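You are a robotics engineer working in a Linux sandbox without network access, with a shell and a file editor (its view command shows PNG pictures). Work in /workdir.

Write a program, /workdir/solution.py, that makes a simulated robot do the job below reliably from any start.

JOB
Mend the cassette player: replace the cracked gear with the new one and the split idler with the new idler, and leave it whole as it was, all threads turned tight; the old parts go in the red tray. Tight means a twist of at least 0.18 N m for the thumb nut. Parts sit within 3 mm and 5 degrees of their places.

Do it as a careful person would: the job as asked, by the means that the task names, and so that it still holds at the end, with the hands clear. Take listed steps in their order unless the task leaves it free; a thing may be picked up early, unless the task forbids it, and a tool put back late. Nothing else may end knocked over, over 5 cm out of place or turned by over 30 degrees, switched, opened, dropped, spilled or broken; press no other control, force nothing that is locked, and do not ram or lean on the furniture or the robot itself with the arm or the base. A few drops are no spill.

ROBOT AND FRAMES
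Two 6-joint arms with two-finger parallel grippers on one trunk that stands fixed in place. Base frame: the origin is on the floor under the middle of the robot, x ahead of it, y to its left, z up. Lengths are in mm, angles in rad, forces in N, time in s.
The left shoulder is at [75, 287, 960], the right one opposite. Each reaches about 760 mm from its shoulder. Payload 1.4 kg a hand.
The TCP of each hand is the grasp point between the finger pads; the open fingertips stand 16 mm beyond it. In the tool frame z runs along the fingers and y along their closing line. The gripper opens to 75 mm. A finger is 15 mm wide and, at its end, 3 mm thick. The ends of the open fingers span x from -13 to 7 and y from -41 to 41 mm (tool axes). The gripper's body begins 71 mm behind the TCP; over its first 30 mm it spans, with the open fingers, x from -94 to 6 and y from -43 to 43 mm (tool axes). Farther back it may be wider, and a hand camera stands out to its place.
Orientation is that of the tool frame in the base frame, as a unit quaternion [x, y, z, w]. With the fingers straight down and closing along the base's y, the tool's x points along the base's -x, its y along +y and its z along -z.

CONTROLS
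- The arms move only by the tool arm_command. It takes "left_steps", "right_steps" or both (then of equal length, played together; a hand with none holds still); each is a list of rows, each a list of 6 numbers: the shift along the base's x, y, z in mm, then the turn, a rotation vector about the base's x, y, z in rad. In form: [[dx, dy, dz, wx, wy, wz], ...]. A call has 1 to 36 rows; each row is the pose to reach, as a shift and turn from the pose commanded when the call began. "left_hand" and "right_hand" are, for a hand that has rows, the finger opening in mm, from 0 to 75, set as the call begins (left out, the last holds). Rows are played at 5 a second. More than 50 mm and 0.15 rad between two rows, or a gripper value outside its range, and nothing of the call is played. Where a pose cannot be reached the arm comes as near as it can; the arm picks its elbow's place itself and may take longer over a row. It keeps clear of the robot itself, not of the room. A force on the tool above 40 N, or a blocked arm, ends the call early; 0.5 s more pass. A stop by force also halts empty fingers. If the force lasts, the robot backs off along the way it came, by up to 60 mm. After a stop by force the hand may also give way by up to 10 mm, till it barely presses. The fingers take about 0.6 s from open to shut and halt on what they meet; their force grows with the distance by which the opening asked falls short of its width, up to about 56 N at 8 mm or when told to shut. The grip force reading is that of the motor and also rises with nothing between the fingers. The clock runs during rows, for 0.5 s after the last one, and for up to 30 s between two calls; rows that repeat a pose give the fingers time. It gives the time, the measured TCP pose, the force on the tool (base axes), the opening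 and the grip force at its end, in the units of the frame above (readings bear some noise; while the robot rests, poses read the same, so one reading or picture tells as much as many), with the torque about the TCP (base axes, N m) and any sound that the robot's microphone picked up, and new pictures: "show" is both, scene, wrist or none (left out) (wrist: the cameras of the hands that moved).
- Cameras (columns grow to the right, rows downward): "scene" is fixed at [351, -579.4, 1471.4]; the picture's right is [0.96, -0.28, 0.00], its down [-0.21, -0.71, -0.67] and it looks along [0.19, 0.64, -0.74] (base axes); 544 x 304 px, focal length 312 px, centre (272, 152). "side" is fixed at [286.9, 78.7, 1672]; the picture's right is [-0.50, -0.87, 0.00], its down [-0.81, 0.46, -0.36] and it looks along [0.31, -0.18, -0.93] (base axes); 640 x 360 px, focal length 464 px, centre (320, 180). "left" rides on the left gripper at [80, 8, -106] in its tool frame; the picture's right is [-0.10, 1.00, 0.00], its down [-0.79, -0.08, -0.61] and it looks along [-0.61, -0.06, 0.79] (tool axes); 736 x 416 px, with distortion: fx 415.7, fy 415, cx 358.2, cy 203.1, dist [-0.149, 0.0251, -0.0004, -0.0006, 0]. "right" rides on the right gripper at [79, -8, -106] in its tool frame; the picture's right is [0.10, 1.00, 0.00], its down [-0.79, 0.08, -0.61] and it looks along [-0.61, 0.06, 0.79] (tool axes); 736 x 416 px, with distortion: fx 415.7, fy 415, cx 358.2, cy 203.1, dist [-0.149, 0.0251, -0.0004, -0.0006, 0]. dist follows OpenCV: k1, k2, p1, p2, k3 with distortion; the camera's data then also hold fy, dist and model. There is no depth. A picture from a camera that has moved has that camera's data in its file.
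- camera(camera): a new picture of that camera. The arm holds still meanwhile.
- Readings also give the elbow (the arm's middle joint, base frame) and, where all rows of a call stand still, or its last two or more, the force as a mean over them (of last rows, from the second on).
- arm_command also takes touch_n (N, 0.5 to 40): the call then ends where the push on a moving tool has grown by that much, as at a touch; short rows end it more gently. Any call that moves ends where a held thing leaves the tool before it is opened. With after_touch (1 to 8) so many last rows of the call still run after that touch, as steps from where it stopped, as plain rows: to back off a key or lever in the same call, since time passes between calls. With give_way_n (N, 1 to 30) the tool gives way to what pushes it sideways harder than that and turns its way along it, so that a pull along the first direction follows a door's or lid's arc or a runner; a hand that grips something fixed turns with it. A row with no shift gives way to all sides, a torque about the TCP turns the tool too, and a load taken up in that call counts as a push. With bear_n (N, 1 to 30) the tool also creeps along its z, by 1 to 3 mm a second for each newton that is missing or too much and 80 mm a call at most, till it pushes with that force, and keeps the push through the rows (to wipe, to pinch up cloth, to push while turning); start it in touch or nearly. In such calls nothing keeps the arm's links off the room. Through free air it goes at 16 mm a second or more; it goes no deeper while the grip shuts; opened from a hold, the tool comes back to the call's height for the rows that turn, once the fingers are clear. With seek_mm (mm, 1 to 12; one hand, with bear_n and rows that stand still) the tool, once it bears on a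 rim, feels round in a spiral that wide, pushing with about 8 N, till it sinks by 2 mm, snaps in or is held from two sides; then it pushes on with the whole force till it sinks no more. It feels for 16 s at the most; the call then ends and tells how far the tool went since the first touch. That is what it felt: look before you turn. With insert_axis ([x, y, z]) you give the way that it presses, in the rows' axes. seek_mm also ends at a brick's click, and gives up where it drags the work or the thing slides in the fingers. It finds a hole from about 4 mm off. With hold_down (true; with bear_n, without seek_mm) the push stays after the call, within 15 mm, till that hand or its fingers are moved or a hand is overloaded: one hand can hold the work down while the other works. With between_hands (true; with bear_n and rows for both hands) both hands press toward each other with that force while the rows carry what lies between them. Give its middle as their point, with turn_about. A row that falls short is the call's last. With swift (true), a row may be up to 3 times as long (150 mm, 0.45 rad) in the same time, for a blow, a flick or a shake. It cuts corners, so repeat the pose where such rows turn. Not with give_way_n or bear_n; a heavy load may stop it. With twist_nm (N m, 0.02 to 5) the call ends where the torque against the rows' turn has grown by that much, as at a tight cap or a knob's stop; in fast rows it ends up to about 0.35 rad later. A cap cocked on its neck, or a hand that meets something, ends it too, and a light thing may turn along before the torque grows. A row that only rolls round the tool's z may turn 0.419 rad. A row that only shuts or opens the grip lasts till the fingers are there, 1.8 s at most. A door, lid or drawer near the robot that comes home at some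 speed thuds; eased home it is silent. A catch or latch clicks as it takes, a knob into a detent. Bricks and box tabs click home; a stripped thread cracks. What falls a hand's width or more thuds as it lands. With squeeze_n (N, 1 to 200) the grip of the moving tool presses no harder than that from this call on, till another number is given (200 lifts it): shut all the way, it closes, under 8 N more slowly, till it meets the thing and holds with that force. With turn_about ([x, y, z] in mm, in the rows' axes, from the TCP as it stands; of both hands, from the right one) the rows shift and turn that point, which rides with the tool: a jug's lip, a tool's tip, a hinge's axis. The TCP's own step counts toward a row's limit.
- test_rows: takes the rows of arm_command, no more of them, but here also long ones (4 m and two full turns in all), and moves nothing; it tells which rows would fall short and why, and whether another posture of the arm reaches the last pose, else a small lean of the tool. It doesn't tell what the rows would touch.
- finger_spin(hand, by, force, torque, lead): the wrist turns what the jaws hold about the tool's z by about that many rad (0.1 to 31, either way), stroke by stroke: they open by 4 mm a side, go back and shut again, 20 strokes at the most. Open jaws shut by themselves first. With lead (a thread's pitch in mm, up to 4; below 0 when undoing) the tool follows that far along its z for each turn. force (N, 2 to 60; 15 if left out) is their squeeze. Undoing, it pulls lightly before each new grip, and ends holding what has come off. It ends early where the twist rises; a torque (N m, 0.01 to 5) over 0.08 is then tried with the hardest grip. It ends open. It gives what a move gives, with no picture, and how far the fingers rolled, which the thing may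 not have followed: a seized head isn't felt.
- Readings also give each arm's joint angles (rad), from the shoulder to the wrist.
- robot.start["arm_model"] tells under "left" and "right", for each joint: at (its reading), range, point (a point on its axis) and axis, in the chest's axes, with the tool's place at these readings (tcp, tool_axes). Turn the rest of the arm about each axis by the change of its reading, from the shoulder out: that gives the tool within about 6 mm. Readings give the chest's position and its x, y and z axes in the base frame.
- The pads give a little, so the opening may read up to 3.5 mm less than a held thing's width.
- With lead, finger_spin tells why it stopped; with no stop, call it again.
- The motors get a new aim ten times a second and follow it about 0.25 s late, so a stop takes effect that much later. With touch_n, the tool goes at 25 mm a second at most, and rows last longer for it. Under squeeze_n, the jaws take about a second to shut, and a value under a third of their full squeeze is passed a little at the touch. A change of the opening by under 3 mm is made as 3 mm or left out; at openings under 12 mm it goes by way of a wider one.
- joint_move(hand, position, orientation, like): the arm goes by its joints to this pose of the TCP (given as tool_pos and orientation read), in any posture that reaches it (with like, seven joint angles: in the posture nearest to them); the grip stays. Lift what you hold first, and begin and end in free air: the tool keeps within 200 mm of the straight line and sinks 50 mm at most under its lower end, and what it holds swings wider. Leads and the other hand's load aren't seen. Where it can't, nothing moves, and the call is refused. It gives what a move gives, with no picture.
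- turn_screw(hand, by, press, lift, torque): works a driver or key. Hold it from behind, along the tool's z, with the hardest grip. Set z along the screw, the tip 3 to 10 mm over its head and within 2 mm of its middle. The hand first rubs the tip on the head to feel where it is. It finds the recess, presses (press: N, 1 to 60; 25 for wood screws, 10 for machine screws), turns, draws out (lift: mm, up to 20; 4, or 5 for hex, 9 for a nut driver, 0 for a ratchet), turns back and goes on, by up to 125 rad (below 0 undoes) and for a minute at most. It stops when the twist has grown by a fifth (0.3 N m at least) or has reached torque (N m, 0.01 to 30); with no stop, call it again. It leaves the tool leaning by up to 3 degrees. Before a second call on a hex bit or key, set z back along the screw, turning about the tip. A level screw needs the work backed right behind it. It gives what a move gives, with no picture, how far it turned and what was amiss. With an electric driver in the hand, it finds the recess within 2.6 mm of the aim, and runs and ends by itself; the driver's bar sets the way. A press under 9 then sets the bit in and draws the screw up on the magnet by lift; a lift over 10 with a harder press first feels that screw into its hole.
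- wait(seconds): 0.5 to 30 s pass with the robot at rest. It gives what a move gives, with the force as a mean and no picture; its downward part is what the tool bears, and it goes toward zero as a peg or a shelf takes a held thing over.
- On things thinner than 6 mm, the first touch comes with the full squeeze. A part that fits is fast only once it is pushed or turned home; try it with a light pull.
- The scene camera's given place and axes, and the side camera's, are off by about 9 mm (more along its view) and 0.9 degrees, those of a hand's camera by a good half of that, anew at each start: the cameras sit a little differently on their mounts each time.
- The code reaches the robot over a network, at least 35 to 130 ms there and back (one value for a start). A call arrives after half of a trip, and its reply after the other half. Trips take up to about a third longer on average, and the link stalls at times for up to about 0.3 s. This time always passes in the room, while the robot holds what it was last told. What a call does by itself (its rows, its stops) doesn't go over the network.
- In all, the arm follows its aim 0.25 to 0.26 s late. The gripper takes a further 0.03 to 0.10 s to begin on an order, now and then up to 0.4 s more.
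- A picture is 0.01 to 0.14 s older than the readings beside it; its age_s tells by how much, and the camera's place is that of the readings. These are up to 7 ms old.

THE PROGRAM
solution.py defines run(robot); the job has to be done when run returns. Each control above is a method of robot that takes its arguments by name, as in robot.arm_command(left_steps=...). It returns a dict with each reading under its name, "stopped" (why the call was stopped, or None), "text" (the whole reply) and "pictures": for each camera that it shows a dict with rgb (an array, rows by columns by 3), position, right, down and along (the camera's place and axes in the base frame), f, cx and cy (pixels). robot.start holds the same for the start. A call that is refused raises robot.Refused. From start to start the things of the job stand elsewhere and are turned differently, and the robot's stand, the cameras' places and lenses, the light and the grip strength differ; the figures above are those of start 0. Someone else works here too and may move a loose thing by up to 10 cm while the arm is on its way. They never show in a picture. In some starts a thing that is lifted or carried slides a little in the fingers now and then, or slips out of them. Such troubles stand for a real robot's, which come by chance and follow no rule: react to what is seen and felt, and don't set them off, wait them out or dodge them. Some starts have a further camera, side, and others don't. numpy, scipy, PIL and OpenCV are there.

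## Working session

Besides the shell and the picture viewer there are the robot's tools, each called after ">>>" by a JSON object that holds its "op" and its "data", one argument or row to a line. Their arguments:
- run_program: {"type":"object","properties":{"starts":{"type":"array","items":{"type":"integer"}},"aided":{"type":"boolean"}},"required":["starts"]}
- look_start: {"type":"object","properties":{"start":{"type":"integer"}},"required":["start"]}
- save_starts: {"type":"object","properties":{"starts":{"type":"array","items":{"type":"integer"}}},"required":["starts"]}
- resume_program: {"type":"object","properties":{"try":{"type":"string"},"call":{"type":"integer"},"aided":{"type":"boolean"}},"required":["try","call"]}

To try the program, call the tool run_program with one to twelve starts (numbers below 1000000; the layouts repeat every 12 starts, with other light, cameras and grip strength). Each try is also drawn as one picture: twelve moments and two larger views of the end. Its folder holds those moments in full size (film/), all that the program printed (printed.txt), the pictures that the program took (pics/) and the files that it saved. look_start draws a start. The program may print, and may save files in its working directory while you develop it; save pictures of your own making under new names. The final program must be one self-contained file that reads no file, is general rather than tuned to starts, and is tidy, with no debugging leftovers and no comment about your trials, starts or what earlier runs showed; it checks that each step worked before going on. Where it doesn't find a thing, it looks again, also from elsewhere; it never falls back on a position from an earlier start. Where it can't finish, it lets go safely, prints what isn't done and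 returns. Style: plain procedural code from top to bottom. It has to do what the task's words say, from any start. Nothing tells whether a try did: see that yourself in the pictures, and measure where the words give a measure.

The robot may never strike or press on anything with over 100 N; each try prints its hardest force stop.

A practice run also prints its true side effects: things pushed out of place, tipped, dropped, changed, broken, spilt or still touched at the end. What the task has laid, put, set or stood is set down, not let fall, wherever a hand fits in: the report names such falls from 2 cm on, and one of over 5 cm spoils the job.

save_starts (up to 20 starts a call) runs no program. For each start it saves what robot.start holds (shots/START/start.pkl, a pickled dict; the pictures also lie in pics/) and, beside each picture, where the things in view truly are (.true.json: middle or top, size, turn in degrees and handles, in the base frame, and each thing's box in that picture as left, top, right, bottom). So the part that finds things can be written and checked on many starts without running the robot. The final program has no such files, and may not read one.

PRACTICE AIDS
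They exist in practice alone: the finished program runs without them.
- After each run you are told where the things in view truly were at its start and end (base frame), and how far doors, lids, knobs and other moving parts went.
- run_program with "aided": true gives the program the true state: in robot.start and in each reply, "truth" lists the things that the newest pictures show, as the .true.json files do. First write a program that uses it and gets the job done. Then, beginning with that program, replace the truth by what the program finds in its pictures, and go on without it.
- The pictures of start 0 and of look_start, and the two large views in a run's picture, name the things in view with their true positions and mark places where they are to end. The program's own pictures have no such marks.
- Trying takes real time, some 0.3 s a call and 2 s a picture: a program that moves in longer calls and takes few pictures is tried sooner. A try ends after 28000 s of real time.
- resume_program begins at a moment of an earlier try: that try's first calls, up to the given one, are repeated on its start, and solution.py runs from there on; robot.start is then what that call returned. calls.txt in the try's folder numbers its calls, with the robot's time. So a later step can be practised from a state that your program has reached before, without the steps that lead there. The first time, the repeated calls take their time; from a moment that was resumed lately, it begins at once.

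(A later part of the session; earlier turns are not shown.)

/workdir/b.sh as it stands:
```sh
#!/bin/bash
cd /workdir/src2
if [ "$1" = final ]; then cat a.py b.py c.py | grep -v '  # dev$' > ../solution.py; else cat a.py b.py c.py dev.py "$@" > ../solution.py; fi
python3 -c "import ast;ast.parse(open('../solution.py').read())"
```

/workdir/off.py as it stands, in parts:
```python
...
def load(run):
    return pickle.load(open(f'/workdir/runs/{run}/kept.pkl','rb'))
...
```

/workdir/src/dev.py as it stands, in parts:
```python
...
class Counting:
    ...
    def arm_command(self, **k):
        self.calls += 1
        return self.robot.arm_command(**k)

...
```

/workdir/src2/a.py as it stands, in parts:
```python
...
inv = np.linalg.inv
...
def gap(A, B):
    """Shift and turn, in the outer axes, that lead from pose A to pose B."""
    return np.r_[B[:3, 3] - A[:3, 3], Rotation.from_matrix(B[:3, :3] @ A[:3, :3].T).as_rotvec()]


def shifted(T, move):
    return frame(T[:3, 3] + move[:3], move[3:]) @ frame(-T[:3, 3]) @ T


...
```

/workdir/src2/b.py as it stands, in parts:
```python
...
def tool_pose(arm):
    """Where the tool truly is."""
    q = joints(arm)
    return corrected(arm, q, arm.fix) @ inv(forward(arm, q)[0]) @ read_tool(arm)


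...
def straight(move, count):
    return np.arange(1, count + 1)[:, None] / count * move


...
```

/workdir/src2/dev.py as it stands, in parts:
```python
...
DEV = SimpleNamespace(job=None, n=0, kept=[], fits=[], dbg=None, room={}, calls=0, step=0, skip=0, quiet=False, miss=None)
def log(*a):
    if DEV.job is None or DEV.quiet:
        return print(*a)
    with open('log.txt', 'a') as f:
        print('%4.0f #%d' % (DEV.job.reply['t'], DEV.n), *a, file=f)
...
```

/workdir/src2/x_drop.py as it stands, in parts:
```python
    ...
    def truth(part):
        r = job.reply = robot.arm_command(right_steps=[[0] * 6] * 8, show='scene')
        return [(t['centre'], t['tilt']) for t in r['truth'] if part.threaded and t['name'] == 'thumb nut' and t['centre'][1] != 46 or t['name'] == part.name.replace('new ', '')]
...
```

```bash
cd /workdir; ls runs | tail -3; cut -c1-220 runs/052*/log.txt | tail -50; cat runs/052*/printed.txt | tail -5
```

```text
051_start226
051_start227
052_start216
 360 #195    see outer thumb nut 0.27 0.22 [ -0.5   0.4  -6.2   0.1 -11.6   0.1]
 360 #196    see outer thumb nut 0.20 0.19 [-4.3  1.  -5.3  2.2 -1.3  0.5]
 360 #197    see outer thumb nut 0.19 0.30 [ 2.2 -2.3  0.9 -3.   5.6 -0.4]
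 360 #198    see outer thumb nut 0.26 0.31 [2.2 0.4 0.7 1.5 0.9 0.2]
 360 #199    see outer thumb nut 0.17 0.22 [-0.1  0.4 -0.2 -0.8  0.3 -0.1]
 360 #200    see outer thumb nut 0.19 0.32 [1.  1.6 0.3 0.7 0.7 0.1]
 360 #201    see outer thumb nut 0.22 0.25 [-1.   0.7  4.4 -8.5 -2.  -0. ]
 360 #202    see outer thumb nut 0.00 0.30 [ 1.6 -0.2 -0.5  0.1  2.7 -0.4]
 360 #203    see outer thumb nut 0.28 0.08 [-3.2  2.8 -1.  -1.6 -5.1  0.8]
 360 #204    see outer thumb nut 0.14 0.24 [-0.5 -2.7  0.3  0.4 -1.4  0.3]
 360 #205    see outer thumb nut 0.00 0.25 [-0.8  0.2  0.2 -0.2  0.  -0. ]
 360 #206    see outer thumb nut 0.24 0.13 [ 1.4  2.4 -0.6 -0.4 -0.3  0. ]
 360 #207    see outer thumb nut 0.43 0.35 [ 6.1  4.  -2.5 15.1  1.   0.1]
 360 #208    see outer thumb nut 0.61 0.52 [-3.3  4.7 -8.1  6.8  9.3  2.3]
 360 #209    see outer thumb nut 0.32 0.38 [-4.9 -5.3  2.  -8.8 -7.6 -1.2]
 360 #210    see outer thumb nut 0.17 0.24 [-0.3 -1.2 -0.1 -0.7  0.8  0.2]
 360 #211    see outer thumb nut 0.52 0.17 [ 5.6  2.3  5.4 -3.4  2.4  0.7]
 360 #212    see outer thumb nut 0.24 0.20 [ 4.2 -0.7  2.2  1.2  0.9  0. ]
 360 #212 perched outer thumb nut [('0.78', array([67.9,  4.6, 66.6]), '49'), ('0.77', array([68.1,  4.7, 66.3]), '49'), ('0.50', array([73.2,  9.2, 63.2]), '15'), ('0.48', array([71.7, 13.7, 59.8]), '26'), ('0.48', arra
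 360 #212 === step 0 park outer thumb nut call 58
 360 #212 spot outer thumb nut [ 394. -168.] yaw 0.0 room 38 cost 7 [359]
 360 #212 take outer thumb nut right pitch 0.1 cost 1.5 d 412 turn -1.5
 370 #213    see outer thumb nut 0.53 0.16 0.53 0.37 [ 1.7 -5.9  0.2  0.   0.   0. ]
 370 #214    see outer thumb nut 0.85 0.69 0.85 0.69 [-2.2  0.5  1.6  1.4  0.8 -0.1]
 370 #215    see outer thumb nut 0.41 0.24 0.41 0.28 [ 1.4 -5.   0.1  0.   0.  -0. ]
 370 #216    see outer thumb nut 0.44 0.34 0.45 0.30 [-0.6 -2.4  5.5  1.8  2.   0.9]
 370 #217    see outer thumb nut 0.34 0.24 0.34 0.31 [ 0.5 -4.6  0.  -0.  -0.  -1.3]
 370 #218    see outer thumb nut 0.30 0.29 0.30 0.31 [-1.3 -6.1  0.7  0.   0.   3.1]
 370 #219    see outer thumb nut 0.35 0.24 0.35 0.33 [-0.5 -6.  -0.9 -0.   0.  -4. ]
 370 #220    see outer thumb nut 0.18 0.25 0.35 0.36 [-1.2 -7.6 -0.3  0.  -0.  -0.8]
 370 #221    see outer thumb nut 0.23 0.24 0.28 0.27 [ 1.7 -5.3 -0.9 -0.   0.  -4.2]
 370 #222    see outer thumb nut 0.20 0.21 0.26 0.27 [ 1.4 -5.2 -0.1  0.  -0.   1.6]
 370 #223    see outer thumb nut 0.22 0.22 0.35 0.30 [ 2.7 -7.4 -0.7 -0.  -0.  -0.5]
 370 #224    see outer thumb nut 0.23 0.22 0.26 0.25 [ 1.9 -6.5  0.6 -0.  -0.   1.9]
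 370 #225    see outer thumb nut 0.29 0.20 0.29 0.31 [-0.4 -6.4 -1.  -0.   0.   2.1]
 370 #226    see outer thumb nut 0.35 0.29 0.34 0.26 [ 3.6 -3.8 -1.7  0.  -0.   3.5]
 370 #227    see outer thumb nut 0.37 0.31 0.37 0.33 [ 2.6 -4.2 -0.6 -0.   0.   2.6]
 370 #228    see outer thumb nut 0.34 0.30 0.34 0.32 [ 1.7 -3.7  0.3 -0.   0.   2.2]
 370 #228    lie [('upright', '0.77'), ('neck up', '0.53'), ('on edge', '0.42')]
 370 #229    see outer thumb nut 0.15 0.17 0.52 0.40 [ 4.  -6.7 -0.3  0.   0.   0. ]
 370 #230    see outer thumb nut 0.85 0.69 0.85 0.69 [-0.  -0.   0.1  0.1  0.1  0. ]
 372 #231    see outer thumb nut 0.14 0.17 0.54 0.41 [ 4.3 -6.8 -0.7  0.   0.   0. ]
 372 #232    see outer thumb nut 0.85 0.69 0.85 0.69 [ 0.5 -0.1 -0.3 -0.6 -0.3  0. ]
 378 #233    see outer thumb nut 0.14 0.22 0.39 0.34 [ 3.9 -6.4 -0.   0.   0.   0. ]
 378 #234    see outer thumb nut 0.84 0.68 0.84 0.69 [ 0.3  0.8 -0.4  0.9 -0.7 -1.3]
 378 #234    held [ 1.3  0.6 23.5] tip [71.7  6.8 72.8] ax [-30.7 -26. ] yaw 39 q2 1.19 q5 1.03 w 24.5 F [-1.2, -1.4, -0.5] Mz 0.01 lead [-0.8 -1.3 -5.6  0.2 -0.4 -0.5]
 384 #235    see outer thumb nut 0.75 0.76 0.75 0.76 [-1.4 -0.6  1.9 -0.2 -0.4 -0. ]
 392 #235      steps 5.7/-5 4.2/-5 2.4/-7 0.8/-10 0.2/-14
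 392 #235 lay outer thumb nut True [ 1.6 -0.1 -0.6] [ -2.9   0.1 -13.6] [ 395.6 -168.1  739.4]
 400 #235 END cpu 8 calls 86 pics 9
```

```bash
cd /workdir; cat > src2/x_slip.py <<'EOF'

_play = play
SLIP = SimpleNamespace(rng=None, n=0)
def play(arm, rows, opening=None, **options):
    rows = np.array(rows, float)
    if SLIP.rng is None:
        SLIP.rng = np.random.default_rng(int(abs(arm.job.robot.start['pictures']['left']['position'][0]) * 1000))
    part = arm.part
    if (part and opening is None and not part.fitted and np.linalg.norm(rows[-1, :3]) > 9 and len(rows) > 1
            and SLIP.n < 4 and DEV.step > 0 and SLIP.rng.random() < .045):
        SLIP.n += 1
        k = SLIP.rng.integers(1, len(rows))
        _play(arm, rows[:k], None, **options)
        T = inv(arm.player) @ tool_pose(arm) @ arm.held
        _play(arm, [np.zeros(6), gap(shifted(np.eye(4), rows[k - 1]), shifted(np.eye(4), rows[k]))], part.size + 6, **options)
        r = arm.job.robot.arm_command(right_steps=[[0] * 6] * 3, show='scene')
        arm.job.reply = r
        DEV.calls += 1
        log('SLIP', part.name, T[:3, 3], DEV.truth(part))
        _play(arm, straight([0, 0, 10, 0, 0, 0], 2))
        _play(arm, np.zeros((1, 6)), 0)
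        return arm.job.reply
    return _play(arm, rows, opening, **options)
EOF
./b.sh x_slip.py; cat > sl.sh <<'EOF'
#!/bin/bash
for d in $(ls -d /workdir/runs/$1_start* | sort -t t -k3 -n); do echo "--- $(basename $d) $(head -c 90 $d/printed.txt | head -1)"; awk '/=== step/{st=$5} / SLIP /{s=s"\n   ["$1" "$2" s"st" SLIP "$4" "$5"]"} /SURPRISE/{s=s" "$4} /pick out/{s=s"."} /perched/{s=s" P"} /left the tool/{s=s" [LEFT s"st"]"} /REFUSED/{s=s" [REF]"} /BIG LEAD/{s=s" [LEAD]"} /SETTLE/{s=s" SETTLE"} /   slid/{s=s" SLID"} /tipping/{s=s" TIP"} /bad grip/{s=s" badgrip"} /TROUBLE/{s=s" TROUBLE"} /stopped in/{s=s" STOP"} END{print s}' $d/log.txt | cut -c1-300; done
EOF
chmod +x sl.sh
```

```text
(no output)
```

>>> {"op": "run_program", "data": {
  "starts": [228,229,230,231,232,233,234,235,236,237,238,239],
  "aided": true
}}

```text
start 228: the program ran to its end; ended at 1777 s after 1083 calls; force stops 0; side effects: none; picture: runs/053_start228/film.png
truly, at the start (base frame, mm): cassette player middle [487.0, -31.0, 776.0], turned -109.0 degrees; gear middle [460.0, 215.0, 748.0], turned -90.0 degrees; idler middle [572.0, 236.0, 748.0], turned 14.0 degrees; reel wheel middle [484.0, -67.0, 782.0], turned -109.0 degrees; bridge bar middle [484.0, -67.0, 797.0], turned -109.0 degrees; thumb nut middle [505.0, -6.0, 808.0], turned -109.0 degrees; thumb nut middle [463.0, -129.0, 808.0], turned -109.0 degrees; cracked gear middle [471.0, -37.0, 777.0], turned -109.0 degrees; split idler middle [497.0, -93.0, 777.0], turned -109.0 degrees; deck scrap top [526.0, -260.0, 744.0], turned -93.0 degrees; red tray middle [526.0, -260.0, 752.0], turned -93.0 degrees; blue tray middle [525.0, 235.0, 746.0], turned -90.0 degrees
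truly, at the end (base frame, mm): cassette player middle [470.0, -19.0, 776.0], turned -107.0 degrees; gear middle [455.0, -26.0, 777.0], turned -148.0 degrees; idler middle [482.0, -80.0, 777.0], turned -24.0 degrees; reel wheel middle [469.0, -55.0, 782.0], turned -7.0 degrees; bridge bar middle [469.0, -55.0, 797.0], turned -106.0 degrees; thumb nut middle [487.0, 7.0, 808.0], turned -67.0 degrees; thumb nut middle [450.0, -117.0, 808.0], turned -23.0 degrees; cracked gear middle [505.0, -257.0, 748.0], turned -143.0 degrees; split idler middle [557.0, -245.0, 748.0], turned 166.0 degrees; deck scrap top [523.0, -261.0, 744.0], turned -94.0 degrees; red tray middle [523.0, -261.0, 752.0], turned -94.0 degrees; blue tray middle [525.0, 234.0, 746.0], turned -90.0 degrees; orange t-shirt middle [641.0, 483.0, 781.0], its own corners (two of the hem, then the upper outer ends) [[640.0, 472.0, 783.0], [648.0, 476.0, 745.0], [660.0, 543.0, 745.0], [698.0, 440.0, 745.0]], the middle of its top edge [702.0, 488.0, 746.0], 17% lying open

start 229: the program ran to its end; ended at 1702 s after 1025 calls; force stops 0; side effects: none; picture: runs/053_start229/film.png
truly, at the start (base frame, mm): cassette player middle [538.0, -99.0, 776.0], turned -146.0 degrees; gear middle [410.0, 154.0, 748.0], turned -90.0 degrees; idler middle [533.0, 231.0, 748.0], turned -61.0 degrees; reel wheel middle [515.0, -127.0, 782.0], turned -146.0 degrees; bridge bar middle [515.0, -127.0, 797.0], turned -146.0 degrees; thumb nut middle [568.0, -90.0, 808.0], turned -146.0 degrees; thumb nut middle [461.0, -163.0, 808.0], turned -146.0 degrees; cracked gear middle [522.0, -95.0, 777.0], turned -146.0 degrees; split idler middle [509.0, -155.0, 777.0], turned -146.0 degrees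; deck scrap top [471.0, -333.0, 744.0], turned -100.0 degrees; blue tray middle [475.0, 174.0, 746.0], turned -90.0 degrees; red tray middle [471.0, -333.0, 752.0], turned -100.0 degrees
truly, at the end (base frame, mm): cassette player middle [506.0, -101.0, 776.0], turned -146.0 degrees; gear middle [490.0, -97.0, 777.0], turned -107.0 degrees; idler middle [477.0, -157.0, 777.0], turned -103.0 degrees; reel wheel middle [482.0, -128.0, 782.0], turned -148.0 degrees; bridge bar middle [482.0, -129.0, 797.0], turned -146.0 degrees; thumb nut middle [536.0, -92.0, 808.0], turned -110.0 degrees; thumb nut middle [429.0, -165.0, 808.0], turned -132.0 degrees; cracked gear middle [452.0, -329.0, 748.0], turned -171.0 degrees; split idler middle [505.0, -315.0, 748.0], turned -128.0 degrees; red tray middle [472.0, -334.0, 752.0], turned -100.0 degrees; blue tray middle [477.0, 175.0, 746.0], turned -90.0 degrees; orange t-shirt middle [591.0, 433.0, 781.0], its own corners (two of the hem, then the upper outer ends) [[590.0, 422.0, 783.0], [598.0, 426.0, 745.0], [610.0, 493.0, 745.0], [648.0, 390.0, 745.0]], the middle of its top edge [652.0, 438.0, 746.0], 17% lying open; teal tray middle [600.0, 440.0, 746.0], turned -90.0 degrees

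start 230: the program ran to its end; ended at 1794 s after 1124 calls; force stops 0; side effects: none; picture: runs/053_start230/film.png
truly, at the start (base frame, mm): cassette player middle [473.0, -35.0, 776.0], turned -70.0 degrees; gear middle [460.0, 215.0, 748.0], turned -90.0 degrees; idler middle [572.0, 262.0, 748.0], turned 106.0 degrees; reel wheel middle [493.0, -65.0, 782.0], turned -70.0 degrees; bridge bar middle [493.0, -65.0, 797.0], turned -70.0 degrees; thumb nut middle [471.0, -4.0, 808.0], turned -70.0 degrees; thumb nut middle [516.0, -126.0, 808.0], turned -70.0 degrees; cracked gear middle [464.0, -50.0, 777.0], turned -70.0 degrees; split idler middle [519.0, -77.0, 777.0], turned -70.0 degrees; deck scrap top [531.0, -281.0, 744.0], turned -86.0 degrees; red tray middle [531.0, -281.0, 752.0], turned -86.0 degrees; blue tray middle [525.0, 235.0, 746.0], turned -90.0 degrees
truly, at the end (base frame, mm): cassette player middle [456.0, -52.0, 776.0], turned -70.0 degrees; gear middle [448.0, -66.0, 777.0], turned 34.0 degrees; idler middle [503.0, -94.0, 777.0], turned -60.0 degrees; reel wheel middle [477.0, -82.0, 782.0], turned -70.0 degrees; bridge bar middle [477.0, -82.0, 797.0], turned -70.0 degrees; thumb nut middle [455.0, -20.0, 808.0], turned -30.0 degrees; thumb nut middle [499.0, -143.0, 808.0], turned -31.0 degrees; cracked gear middle [511.0, -284.0, 748.0], turned -31.0 degrees; split idler middle [567.0, -297.0, 748.0], turned -88.0 degrees; deck scrap top [531.0, -281.0, 744.0], turned -86.0 degrees; blue tray middle [525.0, 234.0, 746.0], turned -90.0 degrees; red tray middle [531.0, -281.0, 752.0], turned -86.0 degrees; orange t-shirt middle [641.0, 483.0, 781.0], its own corners (two of the hem, then the upper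 outer ends) [[640.0, 472.0, 783.0], [648.0, 476.0, 745.0], [660.0, 543.0, 745.0], [698.0, 440.0, 745.0]], the middle of its top edge [702.0, 488.0, 746.0], 17% lying open

start 231: the program ran to its end; ended at 1740 s after 1060 calls; force stops 0; side effects: none; picture: runs/053_start231/film.png
truly, at the start (base frame, mm): cassette player middle [474.0, -36.0, 776.0], turned -75.0 degrees; gear middle [294.0, 203.0, 748.0], turned -85.0 degrees; idler middle [408.0, 216.0, 748.0], turned -136.0 degrees; reel wheel middle [492.0, -68.0, 782.0], turned -75.0 degrees; bridge bar middle [492.0, -68.0, 797.0], turned -75.0 degrees; thumb nut middle [475.0, -5.0, 808.0], turned -75.0 degrees; thumb nut middle [508.0, -131.0, 808.0], turned -75.0 degrees; cracked gear middle [464.0, -50.0, 777.0], turned -75.0 degrees; split idler middle [517.0, -83.0, 777.0], turned -75.0 degrees; deck scrap top [383.0, -267.0, 744.0], turned -93.0 degrees; blue tray middle [357.0, 228.0, 746.0], turned -85.0 degrees; red tray middle [383.0, -267.0, 752.0], turned -93.0 degrees
truly, at the end (base frame, mm): cassette player middle [460.0, -37.0, 776.0], turned -75.0 degrees; gear middle [451.0, -52.0, 777.0], turned -120.0 degrees; idler middle [503.0, -84.0, 777.0], turned 102.0 degrees; reel wheel middle [478.0, -69.0, 782.0], turned -75.0 degrees; bridge bar middle [478.0, -70.0, 797.0], turned -75.0 degrees; thumb nut middle [461.0, -6.0, 808.0], turned -61.0 degrees; thumb nut middle [494.0, -132.0, 808.0], turned -35.0 degrees; cracked gear middle [369.0, -266.0, 748.0], turned -27.0 degrees; split idler middle [422.0, -248.0, 748.0], turned -95.0 degrees; deck scrap top [383.0, -267.0, 744.0], turned -93.0 degrees; red tray middle [383.0, -267.0, 752.0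], turned -93.0 degrees; blue tray middle [358.0, 228.0, 746.0], turned -85.0 degrees; orange t-shirt middle [491.0, 483.0, 781.0], its own corners (two of the hem, then the upper outer ends) [[490.0, 472.0, 783.0], [498.0, 476.0, 745.0], [510.0, 543.0, 745.0], [548.0, 441.0, 745.0]], the middle of its top edge [552.0, 488.0, 746.0], 17% lying open; teal tray middle [500.0, 490.0, 746.0], turned -90.0 degrees; yellow tub middle [510.0, -542.0, 762.0], turned -90.0 degrees

start 232: the program ran to its end; ended at 1646 s after 998 calls; force stops 0; side effects: none; picture: runs/053_start232/film.png
truly, at the start (base frame, mm): cassette player middle [485.0, -110.0, 776.0], turned -93.0 degrees; gear middle [499.0, 153.0, 748.0], turned -86.0 degrees; idler middle [545.0, 233.0, 748.0], turned 56.0 degrees; reel wheel middle [492.0, -146.0, 782.0], turned -93.0 degrees; bridge bar middle [492.0, -146.0, 797.0], turned -93.0 degrees; thumb nut middle [496.0, -81.0, 808.0], turned -93.0 degrees; thumb nut middle [488.0, -211.0, 808.0], turned -93.0 degrees; cracked gear middle [472.0, -121.0, 777.0], turned -93.0 degrees; split idler middle [511.0, -168.0, 777.0], turned -93.0 degrees; deck scrap top [572.0, -328.0, 744.0], turned -86.0 degrees; red tray middle [572.0, -328.0, 752.0], turned -86.0 degrees; blue tray middle [563.0, 177.0, 746.0], turned -86.0 degrees
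truly, at the end (base frame, mm): cassette player middle [466.0, -116.0, 776.0], turned -93.0 degrees; gear middle [452.0, -126.0, 777.0], turned -3.0 degrees; idler middle [493.0, -172.0, 777.0], turned 130.0 degrees; reel wheel middle [473.0, -151.0, 782.0], turned -92.0 degrees; bridge bar middle [476.0, -87.0, 797.0], turned -93.0 degrees; thumb nut middle [476.0, -86.0, 808.0], turned -65.0 degrees; thumb nut middle [470.0, -216.0, 808.0], turned -25.0 degrees; cracked gear middle [549.0, -329.0, 748.0], turned 25.0 degrees; split idler middle [603.0, -311.0, 748.0], turned -68.0 degrees; deck scrap top [572.0, -328.0, 744.0], turned -86.0 degrees; red tray middle [572.0, -328.0, 752.0], turned -86.0 degrees; blue tray middle [564.0, 177.0, 746.0], turned -87.0 degrees

start 233: the program ran to its end; ended at 1786 s after 1093 calls; force stops 0; side effects: none; picture: runs/053_start233/film.png
truly, at the start (base frame, mm): cassette player middle [474.0, -84.0, 776.0], turned -98.0 degrees; gear middle [412.0, 168.0, 748.0], turned -100.0 degrees; idler middle [470.0, 125.0, 748.0], turned -23.0 degrees; reel wheel middle [478.0, -120.0, 782.0], turned -98.0 degrees; bridge bar middle [478.0, -120.0, 797.0], turned -98.0 degrees; thumb nut middle [487.0, -56.0, 808.0], turned -98.0 degrees; thumb nut middle [469.0, -184.0, 808.0], turned -98.0 degrees; cracked gear middle [460.0, -93.0, 777.0], turned -98.0 degrees; split idler middle [495.0, -143.0, 777.0], turned -98.0 degrees; deck scrap top [544.0, -317.0, 744.0], turned -96.0 degrees; red tray middle [544.0, -317.0, 752.0], turned -96.0 degrees; blue tray middle [480.0, 177.0, 746.0], turned -100.0 degrees
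truly, at the end (base frame, mm): cassette player middle [441.0, -89.0, 776.0], turned -98.0 degrees; gear middle [426.0, -98.0, 777.0], turned -31.0 degrees; idler middle [463.0, -148.0, 777.0], turned -126.0 degrees; reel wheel middle [445.0, -125.0, 782.0], turned -98.0 degrees; bridge bar middle [445.0, -125.0, 797.0], turned -98.0 degrees; thumb nut middle [454.0, -61.0, 808.0], turned -62.0 degrees; thumb nut middle [436.0, -190.0, 808.0], turned -56.0 degrees; cracked gear middle [521.0, -315.0, 748.0], turned -43.0 degrees; split idler middle [576.0, -300.0, 748.0], turned 19.0 degrees; deck scrap top [544.0, -317.0, 744.0], turned -96.0 degrees; blue tray middle [480.0, 177.0, 746.0], turned -99.0 degrees; red tray middle [544.0, -317.0, 752.0], turned -96.0 degrees; orange t-shirt middle [641.0, 433.0, 781.0], its own corners (two of the hem, then the upper outer ends) [[640.0, 422.0, 783.0], [648.0, 426.0, 745.0], [660.0, 493.0, 745.0], [698.0, 390.0, 745.0]], the middle of its top edge [702.0, 438.0, 746.0], 17% lying open; teal tray middle [650.0, 440.0, 746.0], turned -90.0 degrees

start 234: the program ran to its end; ended at 1741 s after 1020 calls; force stops 0; side effects: none; picture: runs/053_start234/film.png
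truly, at the start (base frame, mm): cassette player middle [524.0, 75.0, 776.0], turned -53.0 degrees; gear middle [460.0, 315.0, 748.0], turned -90.0 degrees; idler middle [470.0, 384.0, 748.0], turned 94.0 degrees; reel wheel middle [552.0, 53.0, 782.0], turned -53.0 degrees; bridge bar middle [552.0, 53.0, 797.0], turned -53.0 degrees; thumb nut middle [513.0, 105.0, 808.0], turned -53.0 degrees; thumb nut middle [591.0, 0.0, 808.0], turned -53.0 degrees; cracked gear middle [520.0, 59.0, 777.0], turned -53.0 degrees; split idler middle [581.0, 48.0, 777.0], turned -53.0 degrees; deck scrap top [534.0, -183.0, 744.0], turned -85.0 degrees; red tray middle [534.0, -183.0, 752.0], turned -85.0 degrees; blue tray middle [525.0, 335.0, 746.0], turned -90.0 degrees
truly, at the end (base frame, mm): cassette player middle [518.0, 80.0, 776.0], turned -55.0 degrees; gear middle [514.0, 64.0, 777.0], turned -129.0 degrees; idler middle [574.0, 51.0, 777.0], turned -28.0 degrees; reel wheel middle [546.0, 57.0, 782.0], turned -46.0 degrees; bridge bar middle [545.0, 57.0, 797.0], turned -55.0 degrees; thumb nut middle [508.0, 110.0, 808.0], turned -23.0 degrees; thumb nut middle [582.0, 3.0, 808.0], turned -10.0 degrees; cracked gear middle [516.0, -184.0, 748.0], turned 164.0 degrees; split idler middle [565.0, -156.0, 748.0], turned -86.0 degrees; deck scrap top [534.0, -183.0, 744.0], turned -85.0 degrees; blue tray middle [527.0, 335.0, 746.0], turned -90.0 degrees; red tray middle [534.0, -183.0, 752.0], turned -85.0 degrees; yellow tub middle [660.0, -442.0, 762.0], turned -90.0 degrees

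start 235: the program ran to its end; ended at 1740 s after 1078 calls; force stops 0; side effects: none; picture: runs/053_start235/film.png
truly, at the start (base frame, mm): cassette player middle [487.0, 50.0, 776.0], turned -96.0 degrees; gear middle [410.0, 265.0, 748.0], turned -90.0 degrees; idler middle [491.0, 288.0, 748.0], turned -20.0 degrees; reel wheel middle [492.0, 14.0, 782.0], turned -96.0 degrees; bridge bar middle [492.0, 14.0, 797.0], turned -96.0 degrees; thumb nut middle [499.0, 79.0, 808.0], turned -96.0 degrees; thumb nut middle [485.0, -51.0, 808.0], turned -96.0 degrees; cracked gear middle [473.0, 40.0, 777.0], turned -96.0 degrees; split idler middle [510.0, -9.0, 777.0], turned -96.0 degrees; deck scrap top [496.0, -219.0, 744.0], turned -95.0 degrees; red tray middle [496.0, -219.0, 752.0], turned -95.0 degrees; blue tray middle [475.0, 285.0, 746.0], turned -90.0 degrees
truly, at the end (base frame, mm): cassette player middle [460.0, 34.0, 776.0], turned -97.0 degrees; gear middle [446.0, 24.0, 777.0], turned -154.0 degrees; idler middle [482.0, -25.0, 777.0], turned -69.0 degrees; reel wheel middle [465.0, -2.0, 782.0], turned -98.0 degrees; bridge bar middle [465.0, -1.0, 797.0], turned -96.0 degrees; thumb nut middle [473.0, 62.0, 808.0], turned -63.0 degrees; thumb nut middle [457.0, -67.0, 808.0], turned -84.0 degrees; cracked gear middle [480.0, -216.0, 748.0], turned -162.0 degrees; split idler middle [531.0, -241.0, 748.0], turned 13.0 degrees; deck scrap top [496.0, -216.0, 744.0], turned -95.0 degrees; blue tray middle [476.0, 287.0, 746.0], turned -91.0 degrees; red tray middle [496.0, -216.0, 752.0], turned -95.0 degrees; orange t-shirt middle [591.0, 533.0, 781.0], its own corners (two of the hem, then the upper outer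 ends) [[590.0, 522.0, 783.0], [598.0, 526.0, 745.0], [610.0, 593.0, 745.0], [648.0, 490.0, 745.0]], the middle of its top edge [652.0, 538.0, 746.0], 17% lying open; yellow tub middle [610.0, -492.0, 762.0], turned -90.0 degrees; teal tray middle [600.0, 540.0, 746.0], turned -90.0 degrees

start 236: the program ran to its end; ended at 1654 s after 977 calls; force stops 0; side effects: none; picture: runs/053_start236/film.png
truly, at the start (base frame, mm): cassette player middle [491.0, 78.0, 776.0], turned -66.0 degrees; gear middle [360.0, 315.0, 748.0], turned -90.0 degrees; idler middle [396.0, 384.0, 748.0], turned -34.0 degrees; reel wheel middle [513.0, 50.0, 782.0], turned -66.0 degrees; bridge bar middle [513.0, 50.0, 797.0], turned -66.0 degrees; thumb nut middle [487.0, 109.0, 808.0], turned -66.0 degrees; thumb nut middle [540.0, -9.0, 808.0], turned -66.0 degrees; cracked gear middle [483.0, 63.0, 777.0], turned -66.0 degrees; split idler middle [540.0, 40.0, 777.0], turned -66.0 degrees; deck scrap top [421.0, -158.0, 744.0], turned -84.0 degrees; blue tray middle [425.0, 335.0, 746.0], turned -90.0 degrees; red tray middle [421.0, -158.0, 752.0], turned -84.0 degrees
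truly, at the end (base frame, mm): cassette player middle [467.0, 72.0, 776.0], turned -66.0 degrees; gear middle [460.0, 56.0, 777.0], turned -119.0 degrees; idler middle [517.0, 33.0, 777.0], turned -106.0 degrees; reel wheel middle [490.0, 44.0, 782.0], turned -67.0 degrees; bridge bar middle [490.0, 43.0, 797.0], turned -66.0 degrees; thumb nut middle [463.0, 103.0, 808.0], turned -34.0 degrees; thumb nut middle [517.0, -16.0, 808.0], turned -48.0 degrees; cracked gear middle [433.0, -156.0, 748.0], turned -10.0 degrees; split idler middle [386.0, -181.0, 748.0], turned -46.0 degrees; deck scrap top [422.0, -157.0, 744.0], turned -84.0 degrees; blue tray middle [426.0, 335.0, 746.0], turned -90.0 degrees; red tray middle [422.0, -157.0, 752.0], turned -84.0 degrees; yellow tub middle [560.0, -442.0, 762.0], turned -90.0 degrees; orange t-shirt middle [541.0, 583.0, 781.0], its own corners (two of the hem, then the upper outer ends) [[540.0, 572.0, 783.0], [548.0, 576.0, 745.0], [560.0, 643.0, 745.0], [598.0, 540.0, 745.0]], the middle of its top edge [602.0, 588.0, 746.0], 17% lying open; teal tray middle [550.0, 590.0, 746.0], turned -90.0 degrees

start 237: the program ran to its end; ended at 1716 s after 1014 calls; force stops 0; side effects: none; picture: runs/053_start237/film.png
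truly, at the start (base frame, mm): cassette player middle [514.0, -93.0, 776.0], turned -106.0 degrees; gear middle [510.0, 165.0, 748.0], turned -90.0 degrees; idler middle [529.0, 235.0, 748.0], turned 130.0 degrees; reel wheel middle [513.0, -129.0, 782.0], turned -106.0 degrees; bridge bar middle [513.0, -129.0, 797.0], turned -106.0 degrees; thumb nut middle [530.0, -66.0, 808.0], turned -106.0 degrees; thumb nut middle [495.0, -191.0, 808.0], turned -106.0 degrees; cracked gear middle [498.0, -100.0, 777.0], turned -106.0 degrees; split idler middle [527.0, -154.0, 777.0], turned -106.0 degrees; deck scrap top [604.0, -331.0, 744.0], turned -79.0 degrees; red tray middle [604.0, -331.0, 752.0], turned -79.0 degrees; blue tray middle [575.0, 185.0, 746.0], turned -90.0 degrees
truly, at the end (base frame, mm): cassette player middle [519.0, -98.0, 776.0], turned -102.0 degrees; gear middle [505.0, -106.0, 777.0], turned -47.0 degrees; idler middle [537.0, -158.0, 777.0], turned 131.0 degrees; reel wheel middle [521.0, -134.0, 782.0], turned -102.0 degrees; bridge bar middle [521.0, -135.0, 797.0], turned -102.0 degrees; thumb nut middle [534.0, -71.0, 808.0], turned -75.0 degrees; thumb nut middle [508.0, -198.0, 808.0], turned -69.0 degrees; cracked gear middle [572.0, -329.0, 748.0], turned 178.0 degrees; split idler middle [622.0, -299.0, 748.0], turned -34.0 degrees; deck scrap top [605.0, -330.0, 744.0], turned -79.0 degrees; red tray middle [605.0, -330.0, 752.0], turned -79.0 degrees; blue tray middle [575.0, 184.0, 746.0], turned -90.0 degrees; orange t-shirt middle [691.0, 433.0, 781.0], its own corners (two of the hem, then the upper outer ends) [[690.0, 422.0, 783.0], [698.0, 426.0, 745.0], [710.0, 492.0, 745.0], [748.0, 390.0, 745.0]], the middle of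 its top edge [752.0, 438.0, 746.0], 17% lying open

start 238: the program ran to its end; ended at 1715 s after 1021 calls; force stops 0; side effects: none; picture: runs/053_start238/film.png
truly, at the start (base frame, mm): cassette player middle [461.0, -96.0, 776.0], turned -94.0 degrees; gear middle [457.0, 150.0, 748.0], turned -88.0 degrees; idler middle [558.0, 154.0, 748.0], turned -137.0 degrees; reel wheel middle [468.0, -131.0, 782.0], turned -94.0 degrees; bridge bar middle [468.0, -131.0, 797.0], turned -94.0 degrees; thumb nut middle [472.0, -66.0, 808.0], turned -94.0 degrees; thumb nut middle [463.0, -196.0, 808.0], turned -94.0 degrees; cracked gear middle [447.0, -106.0, 777.0], turned -94.0 degrees; split idler middle [487.0, -153.0, 777.0], turned -94.0 degrees; deck scrap top [526.0, -333.0, 744.0], turned -93.0 degrees; red tray middle [526.0, -333.0, 752.0], turned -93.0 degrees; blue tray middle [521.0, 173.0, 746.0], turned -88.0 degrees
truly, at the end (base frame, mm): cassette player middle [447.0, -95.0, 776.0], turned -94.0 degrees; gear middle [433.0, -105.0, 777.0], turned -153.0 degrees; idler middle [473.0, -153.0, 777.0], turned 136.0 degrees; reel wheel middle [453.0, -131.0, 782.0], turned -111.0 degrees; bridge bar middle [453.0, -131.0, 797.0], turned -94.0 degrees; thumb nut middle [458.0, -66.0, 808.0], turned 122.0 degrees; thumb nut middle [449.0, -195.0, 808.0], turned 127.0 degrees; cracked gear middle [505.0, -329.0, 748.0], turned -178.0 degrees; split idler middle [554.0, -358.0, 748.0], turned -172.0 degrees; deck scrap top [526.0, -333.0, 744.0], turned -93.0 degrees; red tray middle [526.0, -333.0, 752.0], turned -93.0 degrees; blue tray middle [522.0, 173.0, 746.0], turned -88.0 degrees; orange t-shirt middle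 [641.0, 433.0, 781.0], its own corners (two of the hem, then the upper outer ends) [[640.0, 422.0, 783.0], [648.0, 426.0, 745.0], [660.0, 493.0, 745.0], [698.0, 390.0, 745.0]], the middle of its top edge [702.0, 438.0, 746.0], 17% lying open; teal tray middle [650.0, 440.0, 746.0], turned -90.0 degrees

start 239: the program ran to its end; ended at 1557 s after 1026 calls; force stops 0; side effects: none; picture: runs/053_start239/film.png
truly, at the start (base frame, mm): cassette player middle [464.0, -104.0, 776.0], turned -88.0 degrees; gear middle [410.0, 160.0, 748.0], turned -96.0 degrees; idler middle [529.0, 191.0, 748.0], turned 59.0 degrees; reel wheel middle [474.0, -138.0, 782.0], turned -88.0 degrees; bridge bar middle [474.0, -138.0, 797.0], turned -88.0 degrees; thumb nut middle [471.0, -73.0, 808.0], turned -88.0 degrees; thumb nut middle [477.0, -203.0, 808.0], turned -88.0 degrees; cracked gear middle [451.0, -115.0, 777.0], turned -88.0 degrees; split idler middle [495.0, -158.0, 777.0], turned -88.0 degrees; deck scrap top [475.0, -325.0, 744.0], turned -90.0 degrees; red tray middle [475.0, -325.0, 752.0], turned -90.0 degrees; blue tray middle [476.0, 174.0, 746.0], turned -96.0 degrees
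truly, at the end (base frame, mm): cassette player middle [464.0, -104.0, 776.0], turned -88.0 degrees; gear middle [452.0, -116.0, 777.0], turned 132.0 degrees; idler middle [496.0, -158.0, 777.0], turned -90.0 degrees; reel wheel middle [474.0, -139.0, 783.0], turned -86.0 degrees; bridge bar middle [511.0, -153.0, 789.0], turned -79.0 degrees; thumb nut middle [337.0, -71.0, 747.0], turned -73.0 degrees; thumb nut middle [341.0, -131.0, 747.0], turned -119.0 degrees; cracked gear middle [440.0, -340.0, 748.0], turned -125.0 degrees; split idler middle [516.0, -296.0, 748.0], turned -81.0 degrees; deck scrap top [479.0, -319.0, 744.0], turned -94.0 degrees; red tray middle [479.0, -319.0, 752.0], turned -94.0 degrees; blue tray middle [476.0, 173.0, 746.0], turned -96.0 degrees; orange t-shirt middle [591.0, 433.0, 781.0], its own corners (two of the hem, then the upper outer ends) [[590.0, 422.0, 783.0], [598.0, 426.0, 745.0], [610.0, 493.0, 745.0], [648.0, 390.0, 745.0]], the middle of its top edge [652.0, 438.0, 746.0], 17% lying open; teal tray middle [600.0, 440.0, 746.0], turned -90.0 degrees
Stopped: the part was again and again not as expected. Not done: put back the bridge bar; screw the outer thumb nut on tight; screw the inner thumb nut on tight; check the cracked gear in the red tray; check the split idler in the red tray; move the player back.
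```

```bash
cd /workdir; ./sl.sh 053
```

```text
--- 053_start228 
.. part. [LEFT s9] STOP part.
   [1001 #194 s10 SLIP bridge bar] part [LEFT s11] STOP part. lie TIP STOP STOP STOP STOP
--- 053_start229 
..
   [342 #72 s1 SLIP outer thumb] part P.
   [782 #303 s6 SLIP new gear] part
   [853 #315 s8 SLIP new idler] part.
   [890 #327 s8 SLIP new idler] part. STOP STOP STOP STOP
--- 053_start230 
..
   [675 #121 s4 SLIP reel wheel]
   [715 #128 s5 SLIP cracked gear]
   [806 #137 s6 SLIP new gear] part
   [833 #145 s7 SLIP split idler] part STOP STOP STOP STOP
--- 053_start231 
..
   [623 #105 s3 SLIP bridge bar] part
   [1028 #176 s10 SLIP bridge bar] part.. STOP STOP STOP STOP
--- 053_start232 
..
   [348 #78 s1 SLIP outer thumb] part.
   [596 #114 s2 SLIP inner thumb] STOP STOP STOP STOP
--- 053_start233 
..
   [779 #129 s6 SLIP new gear] part P
   [987 #329 s8 SLIP new idler] part.
   [1026 #343 s8 SLIP new idler] part. STOP STOP STOP STOP
--- 053_start234 
..
   [384 #81 s1 SLIP outer thumb]
   [839 #147 s7 SLIP split idler] part P part P STOP STOP STOP STOP
--- 053_start235 
..
   [741 #136 s6 SLIP new gear] part.
   [782 #150 s6 SLIP new gear] part
   [858 #162 s8 SLIP new idler] part.
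   [1048 #203 s11 SLIP outer thumb] part. SLID part. STOP STOP STOP STOP
--- 053_start236 
.. STOP STOP STOP STOP
--- 053_start237 
.. part.. STOP STOP STOP STOP player
--- 053_start238 
..
   [336 #76 s1 SLIP outer thumb] part P.
   [690 #295 s4 SLIP reel wheel] part.
   [776 #319 s5 SLIP cracked gear]
   [814 #322 s6 SLIP new gear] part. STOP STOP STOP STOP
--- 053_start239 Stopped: the part was again and again not as expected. Not done: put back the bridge bar; 
..
   [603 #104 s3 SLIP bridge bar] part.
   [635 #122 s3 SLIP bridge bar] part. SLID part. SLID part.
   [1114 #232 s10 SLIP bridge bar] part.
   [1148 #250 s10 SLIP bridge bar] part P [LEAD] badgrip part [LEAD] [LEAD] [LEAD] P badgrip part [LEAD] [LEAD] [LEAD] P badgrip part [LEAD] [LEAD] [LEAD] P badgrip part [LEAD] [LEAD] [LEAD] P badgrip part [LEAD] [LEAD] [LEAD] P badgrip part [LEAD] [LEAD] [LEAD] P badgrip part [LEAD] [LEAD] [LEAD] P
```

```bash
cd /workdir; awk '/=== step 10/{p=1} /=== step 12/{p=0} p' runs/053_start232/log.txt | cut -c1-200 | head -70
```

```text
1008 #181 === step 10 mount bridge bar call 626
1008 #181 take bridge bar right pitch 0.0 cost 4.9 d 424 turn -0.4
1013 #182    see bridge bar 0.15 -0.00 0.52 0.37 [-8.5 -8.2  0.7  0.   0.   0.1]
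1015 #183    see bridge bar 0.54 0.39 0.54 0.39 [-0.5  0.4  1.3  0.1  0.1 -0.1]
1024 #183      steps 1.8/-3 4.2/-3 5.4/-1 2.2/-3 1.6/-6 0.4/-9 0.4/-13
1024 #183    floor True 0.8 -0.7 [ -3.4   1.3 -13. ]
1027 #184    see bridge bar 0.43 0.28 0.33 0.18 [ 0.4  0.2  0.  -0.  -0.   0.6]
1027 #184    held [-13.4   0.2  15.3] tip [310.1   6.4  -2.3] ax [-0.1  0.1] yaw 48 q2 1.31 q5 0.37 w 21.4 F [-2.6, 0.4, 2.1] Mz 0.02 lead [ 0.3 -0.1 -3.8  0.1 -0.  -0.1]
1037 #185    look 0.72 [-0.2  0.7 -0.2  0.3 -0.2  0.1]
1037 #186    see bridge bar 0.41 0.41 0.46 0.46 [ 0.3  0.5 -1.1  0.8  0.1  0.3]
1040 #187    look 0.72 [-0.  -0.1 -0.4  0.2 -0.1  0. ]
1040 #188    see bridge bar 0.47 0.47 0.48 0.48 [-0.3  0.2 -0.9  0.8 -0.1 -0.4]
1042 #188    hover [-0.2 -0.   3.4 -0.2  0.3  3.6] [0.  0.5 1.1] held [-14.    0.3  17.3]
1045 #188      steps 1.2/-2 6.7/1 2.4/-1
1045 #188    on [-0.2  0.2 -6.8 -0.2  0.1 -6.9] [-0.   0.8 -0.6]
1052 #188      steps 3.7/-1 3.7/-1 4.0/-1 0.3/-5 2.7/-6 0.8/-10 0.3/-13
1052 #188    seated [ 0.3 -0.2 -4.7] [  1.6   1.  -13.2]
1056 #189    look 0.73 [-0.4 -1.4  0.3 -0.2 -0.2 -0.1]
1056 #190    see bridge bar 0.59 0.44 0.60 0.45 [ 0.2 -0.1 -0.7  0.4  0.  -0.2]
1056 #190    sits True 0.60 up -0.7
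1058 #190 === step 11 mount outer thumb nut call 668
1058 #190 take outer thumb nut right pitch 0.0 cost 0.8 d 358 turn -0.0
1063 #191    see outer thumb nut 0.83 0.68 0.83 0.68 [ 1.1  1.6 -0.5  0.   0.   0. ]
1063 #192    see outer thumb nut 0.83 0.68 0.83 0.69 [ 0.9  1.7 -0.7  0.6  2.  -0. ]
1063 #193    see outer thumb nut 0.48 0.32 0.48 0.14 [ 1.7  1.8  2.2 -0.   0.  -0. ]
1063 #194    see outer thumb nut 0.55 0.40 0.51 0.32 [ 1.3  1.7  4.5  2.4 -9.4  0. ]
1063 #194    lie [('upright', '0.83'), ('neck up', '0.60')]
1063 #195    see outer thumb nut 0.83 0.68 0.83 0.68 [ 0.1  0.  -0.2  0.   0.   0. ]
1063 #196    see outer thumb nut 0.83 0.68 0.83 0.69 [-0.2  0.1 -0.3  0.7  2.  -0. ]
1065 #197    see outer thumb nut 0.78 0.69 0.78 0.69 [ 0.   0.2  0.   0.   0.  -0. ]
1065 #198    see outer thumb nut 0.79 0.69 0.79 0.69 [-0.6  0.5  0.3  1.8  3.4 -0. ]
1079 #198      steps 0.8/-1 3.1/-2 3.5/-2 5.3/-1 3.1/-2 3.2/-3 0.5/-6 0.5/-10 -0.1/-14
1079 #198    floor True 0.2 -1.4 [ -0.4   0.3 -13.9]
1085 #199    see outer thumb nut 0.76 0.63 0.76 0.63 [ 0.4  0.3  0.   0.   0.  -0. ]
1085 #200    see outer thumb nut 0.83 0.67 0.83 0.67 [-1.   0.7  1.7  2.9  2.7 -0. ]
1085 #200    held [-1.7  0.4 22.3] tip [139.  -31.6   5.4] ax [ 0.1 -0.6] yaw 95 q2 1.68 q5 0.01 w 24.4 F [-1.7, -0.6, -0.6] Mz 0.01 lead [ 0.5  0.3  1.7  0.1 -0.3  0. ]
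1089 #200 stroke 0
1094 #201    look 0.71 [ 0.3 -0.   0.   0.   0.1  0.1]
1094 #202    see outer thumb nut 0.85 0.80 0.85 0.80 [ 0.4 -0.4  1.2  0.1 -0.2 -0. ]
1096 #203    look 0.71 [-0.1 -0.1 -0.4  0.1  0.1 -0. ]
1096 #204    see outer thumb nut 0.79 0.83 0.79 0.83 [ 0.1 -0.1  0.4  0.2 -0.1 -0. ]
1099 #204    hover [-0.4 -0.1  2.5] [ 1.2 -0.2  0.3] held [-1.1  0.  20.6]
1103 #204      steps 1.9/-2 0.2/-6 0.3/-9 0.4/-13
1104 #205    look 0.72 [ 0.2  0.1 -0.9  0.2  0.1 -0.1]
1104 #206    see outer thumb nut 0.70 0.81 0.70 0.81 [ 0.1 -0.2  0.4  0.2 -0.3  0. ]
1104 #206    CAUGHT 0 [-0.3  2.1  1.2] (0, 0) [ -3.7  -0.2 -13.3]
1110 #206      steps 1.9/-3 0.1/-7 0.7/-10
1110 #206    on [ 0.5  0.1 -2.7] [ -3.2   0.1 -10.1]
1112 #206      steps 0.4/-14 0.1/-18
1112 #206    nut on [0.4 0.2 6.3] [ -3.1  -0.2 -17.7]
1121 #206 stroke 0
1128 #207    look 0.71 [-0.6  0.1  0.8 -0.5  0.1  0.1]
1131 #208    look 0.74 [ 0.3 -0.3  0.2  0.4 -0.1 -0.2]
1131 #209    see outer thumb nut 0.74 0.65 0.74 0.65 [ 0.4  0.3  0.6 -0.   0.2  0. ]
1131 #209    sits True 0.74 up 6.6
1140 #209    do up 0.0 up 6.0 False tip [66.1  2.  71.5] ax [-0.2  0.1] yaw 20 q2 1.57 q5 1.38 w 24.1 F [2.6, 0.9, 2.5] Mz 0.06 lead [-2.5 -2.9 -3.3 -0.3  0.3 -0.9] TRUE 813.0 -11.0
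1148 #210    look 0.70 [-0.2  0.6  0.4 -0.2 -0.   0.1]
1148 #211    see outer thumb nut 0.69 0.64 0.69 0.64 [0.4 0.1 0.2 0.1 0.1 0. ]
1148 #211    sits True 0.69 up 6.2
1157 #211    do up 3.0 up 6.0 False tip [65.   1.5 71.6] ax [ 0.3 -0.4] yaw 20 q2 1.55 q5 1.39 w 24.1 F [3.9, 0.2, 1.0] Mz 0.08 lead [-1.6  0.1 -0.4  0.3  0.2 -0.6] TRUE 813.0 179.0
1165 #212    look 0.74 [ 0.  -0.3 -0.1  0.1  0.   0. ]
1165 #213    see outer thumb nut 0.72 0.66 0.72 0.66 [ 0.3  0.2 -0.3  0.1  0.1  0. ]
1165 #213    sits True 0.72 up 5.7
1175 #213    do up 6.0 up 5.7 False tip [65.5  1.8 74.3] ax [0.1 0.3] yaw 20 q2 1.57 q5 1.39 w 24.1 F [1.0, -0.2, 3.3] Mz 0.13 lead [-2.  -0.7 -4.4  0.1  0.3 -0.5] TRUE 813.0 8.0
1183 #214    look 0.72 [ 0.2  0.6  0.1 -0.  -0.   0.1]
1183 #215    see outer thumb nut 0.73 0.67 0.73 0.66 [ 0.3  0.  -0.3  0.1  0.1  0. ]
1183 #215    sits True 0.73 up 5.4
1194 #215    do up 9.0 up 5.4 False tip [65.   0.7 71.8] ax [ 0.7 -1.1] yaw 20 q2 1.53 q5 1.39 w 24.4 F [-5.9, -1.4, 0.3] Mz 0.1 lead [ 0.5  0.1  0.1  0.4 -0.3 -0.7] TRUE 812.0 -163.0
1203 #216    look 0.71 [ 0.3 -0.3 -0.4 -0.  -0.  -0.2]
1203 #217    see outer thumb nut 0.73 0.65 0.73 0.64 [ 0.3  0.1 -0.5  0.1  0.1  0. ]
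```

View /workdir/runs/053_start232/film.png

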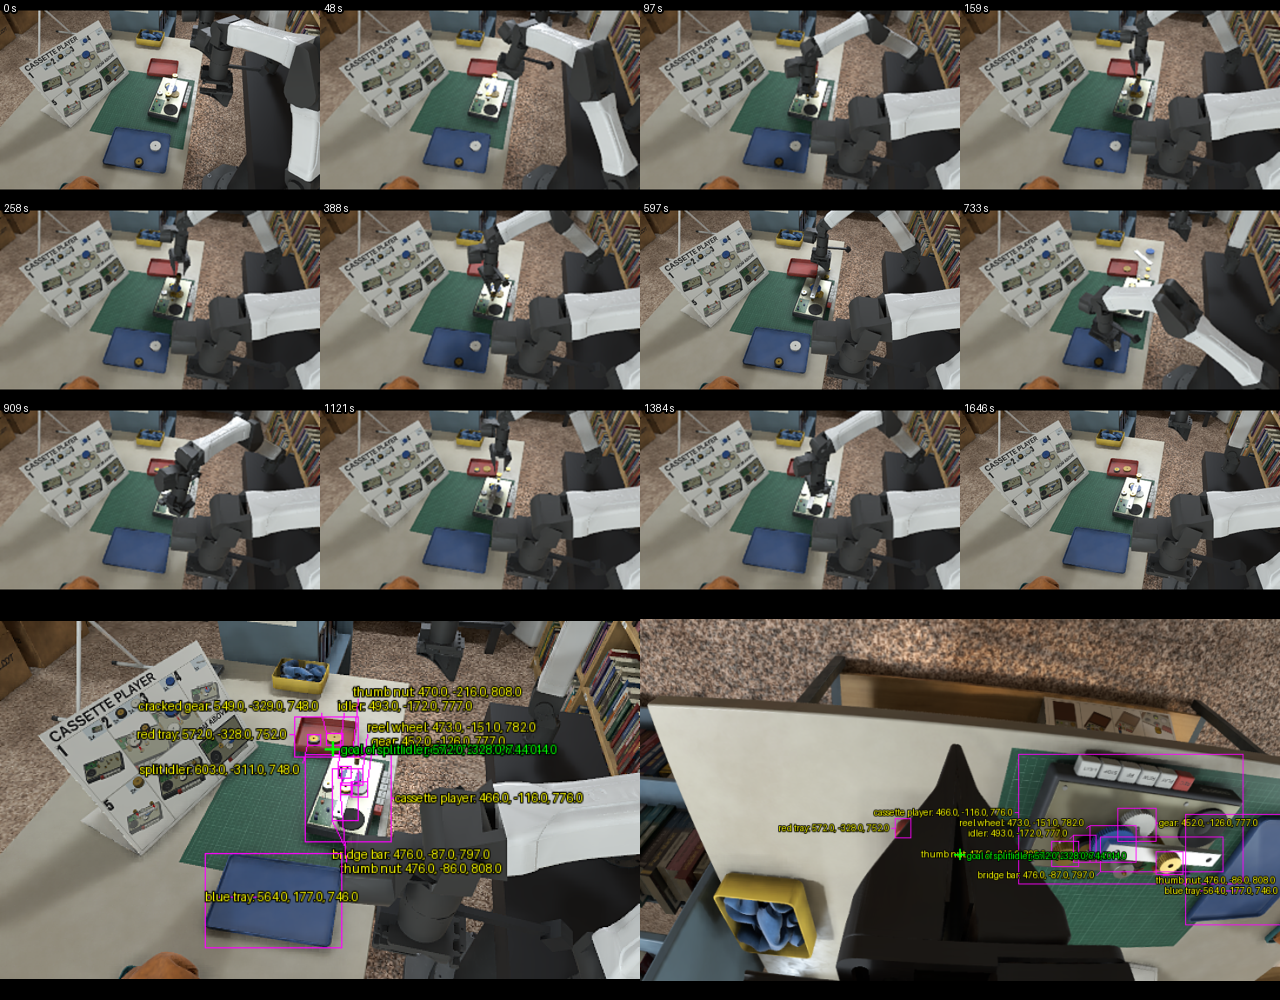

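```bash
cd /workdir; grep -n "lay bridge" runs/053_start232/log.txt | cut -c1-200; python3 - <<'EOF'
import cv2, numpy as np
d='runs/053_start232/'
ims=[cv2.imread(d+'d%03d.jpg'%k) for k in (182,183,184,186,188,190)]
cv2.imwrite('v.png', np.vstack([np.hstack(ims[i:i+2]) for i in (0,2,4)]))
import pickle
kept=pickle.load(open(d+'kept.pkl','rb'))
last=None
for k in kept:
    for t in k['truth'] or []:
        if t['name']=='bridge bar' and (t['centre'],t['yaw'])!=last:
            last=(t['centre'],t['yaw'])
            if k['t']>600: print(k['t'],k['n'],last)
EOF
```

```text
208: 633 #121 lay bridge bar True [ 0.6 -0.9 -3.5] [ -1.    1.9 -13.3] [ 490.6 -450.9  736.5]
623.2 120 ([483.0, -461.0, 852.0], 135.0)
643.6 121 ([481.0, -460.0, 744.0], 135.0)
1013.0 181 ([519.0, -514.0, 744.0], 135.0)
1027.4 183 ([519.0, -514.0, 744.0], 136.0)
1037.2 184 ([476.0, -87.0, 840.0], -93.0)
1039.5 186 ([478.0, -86.0, 826.0], -93.0)
1056.4 188 ([476.0, -87.0, 797.0], -93.0)
```

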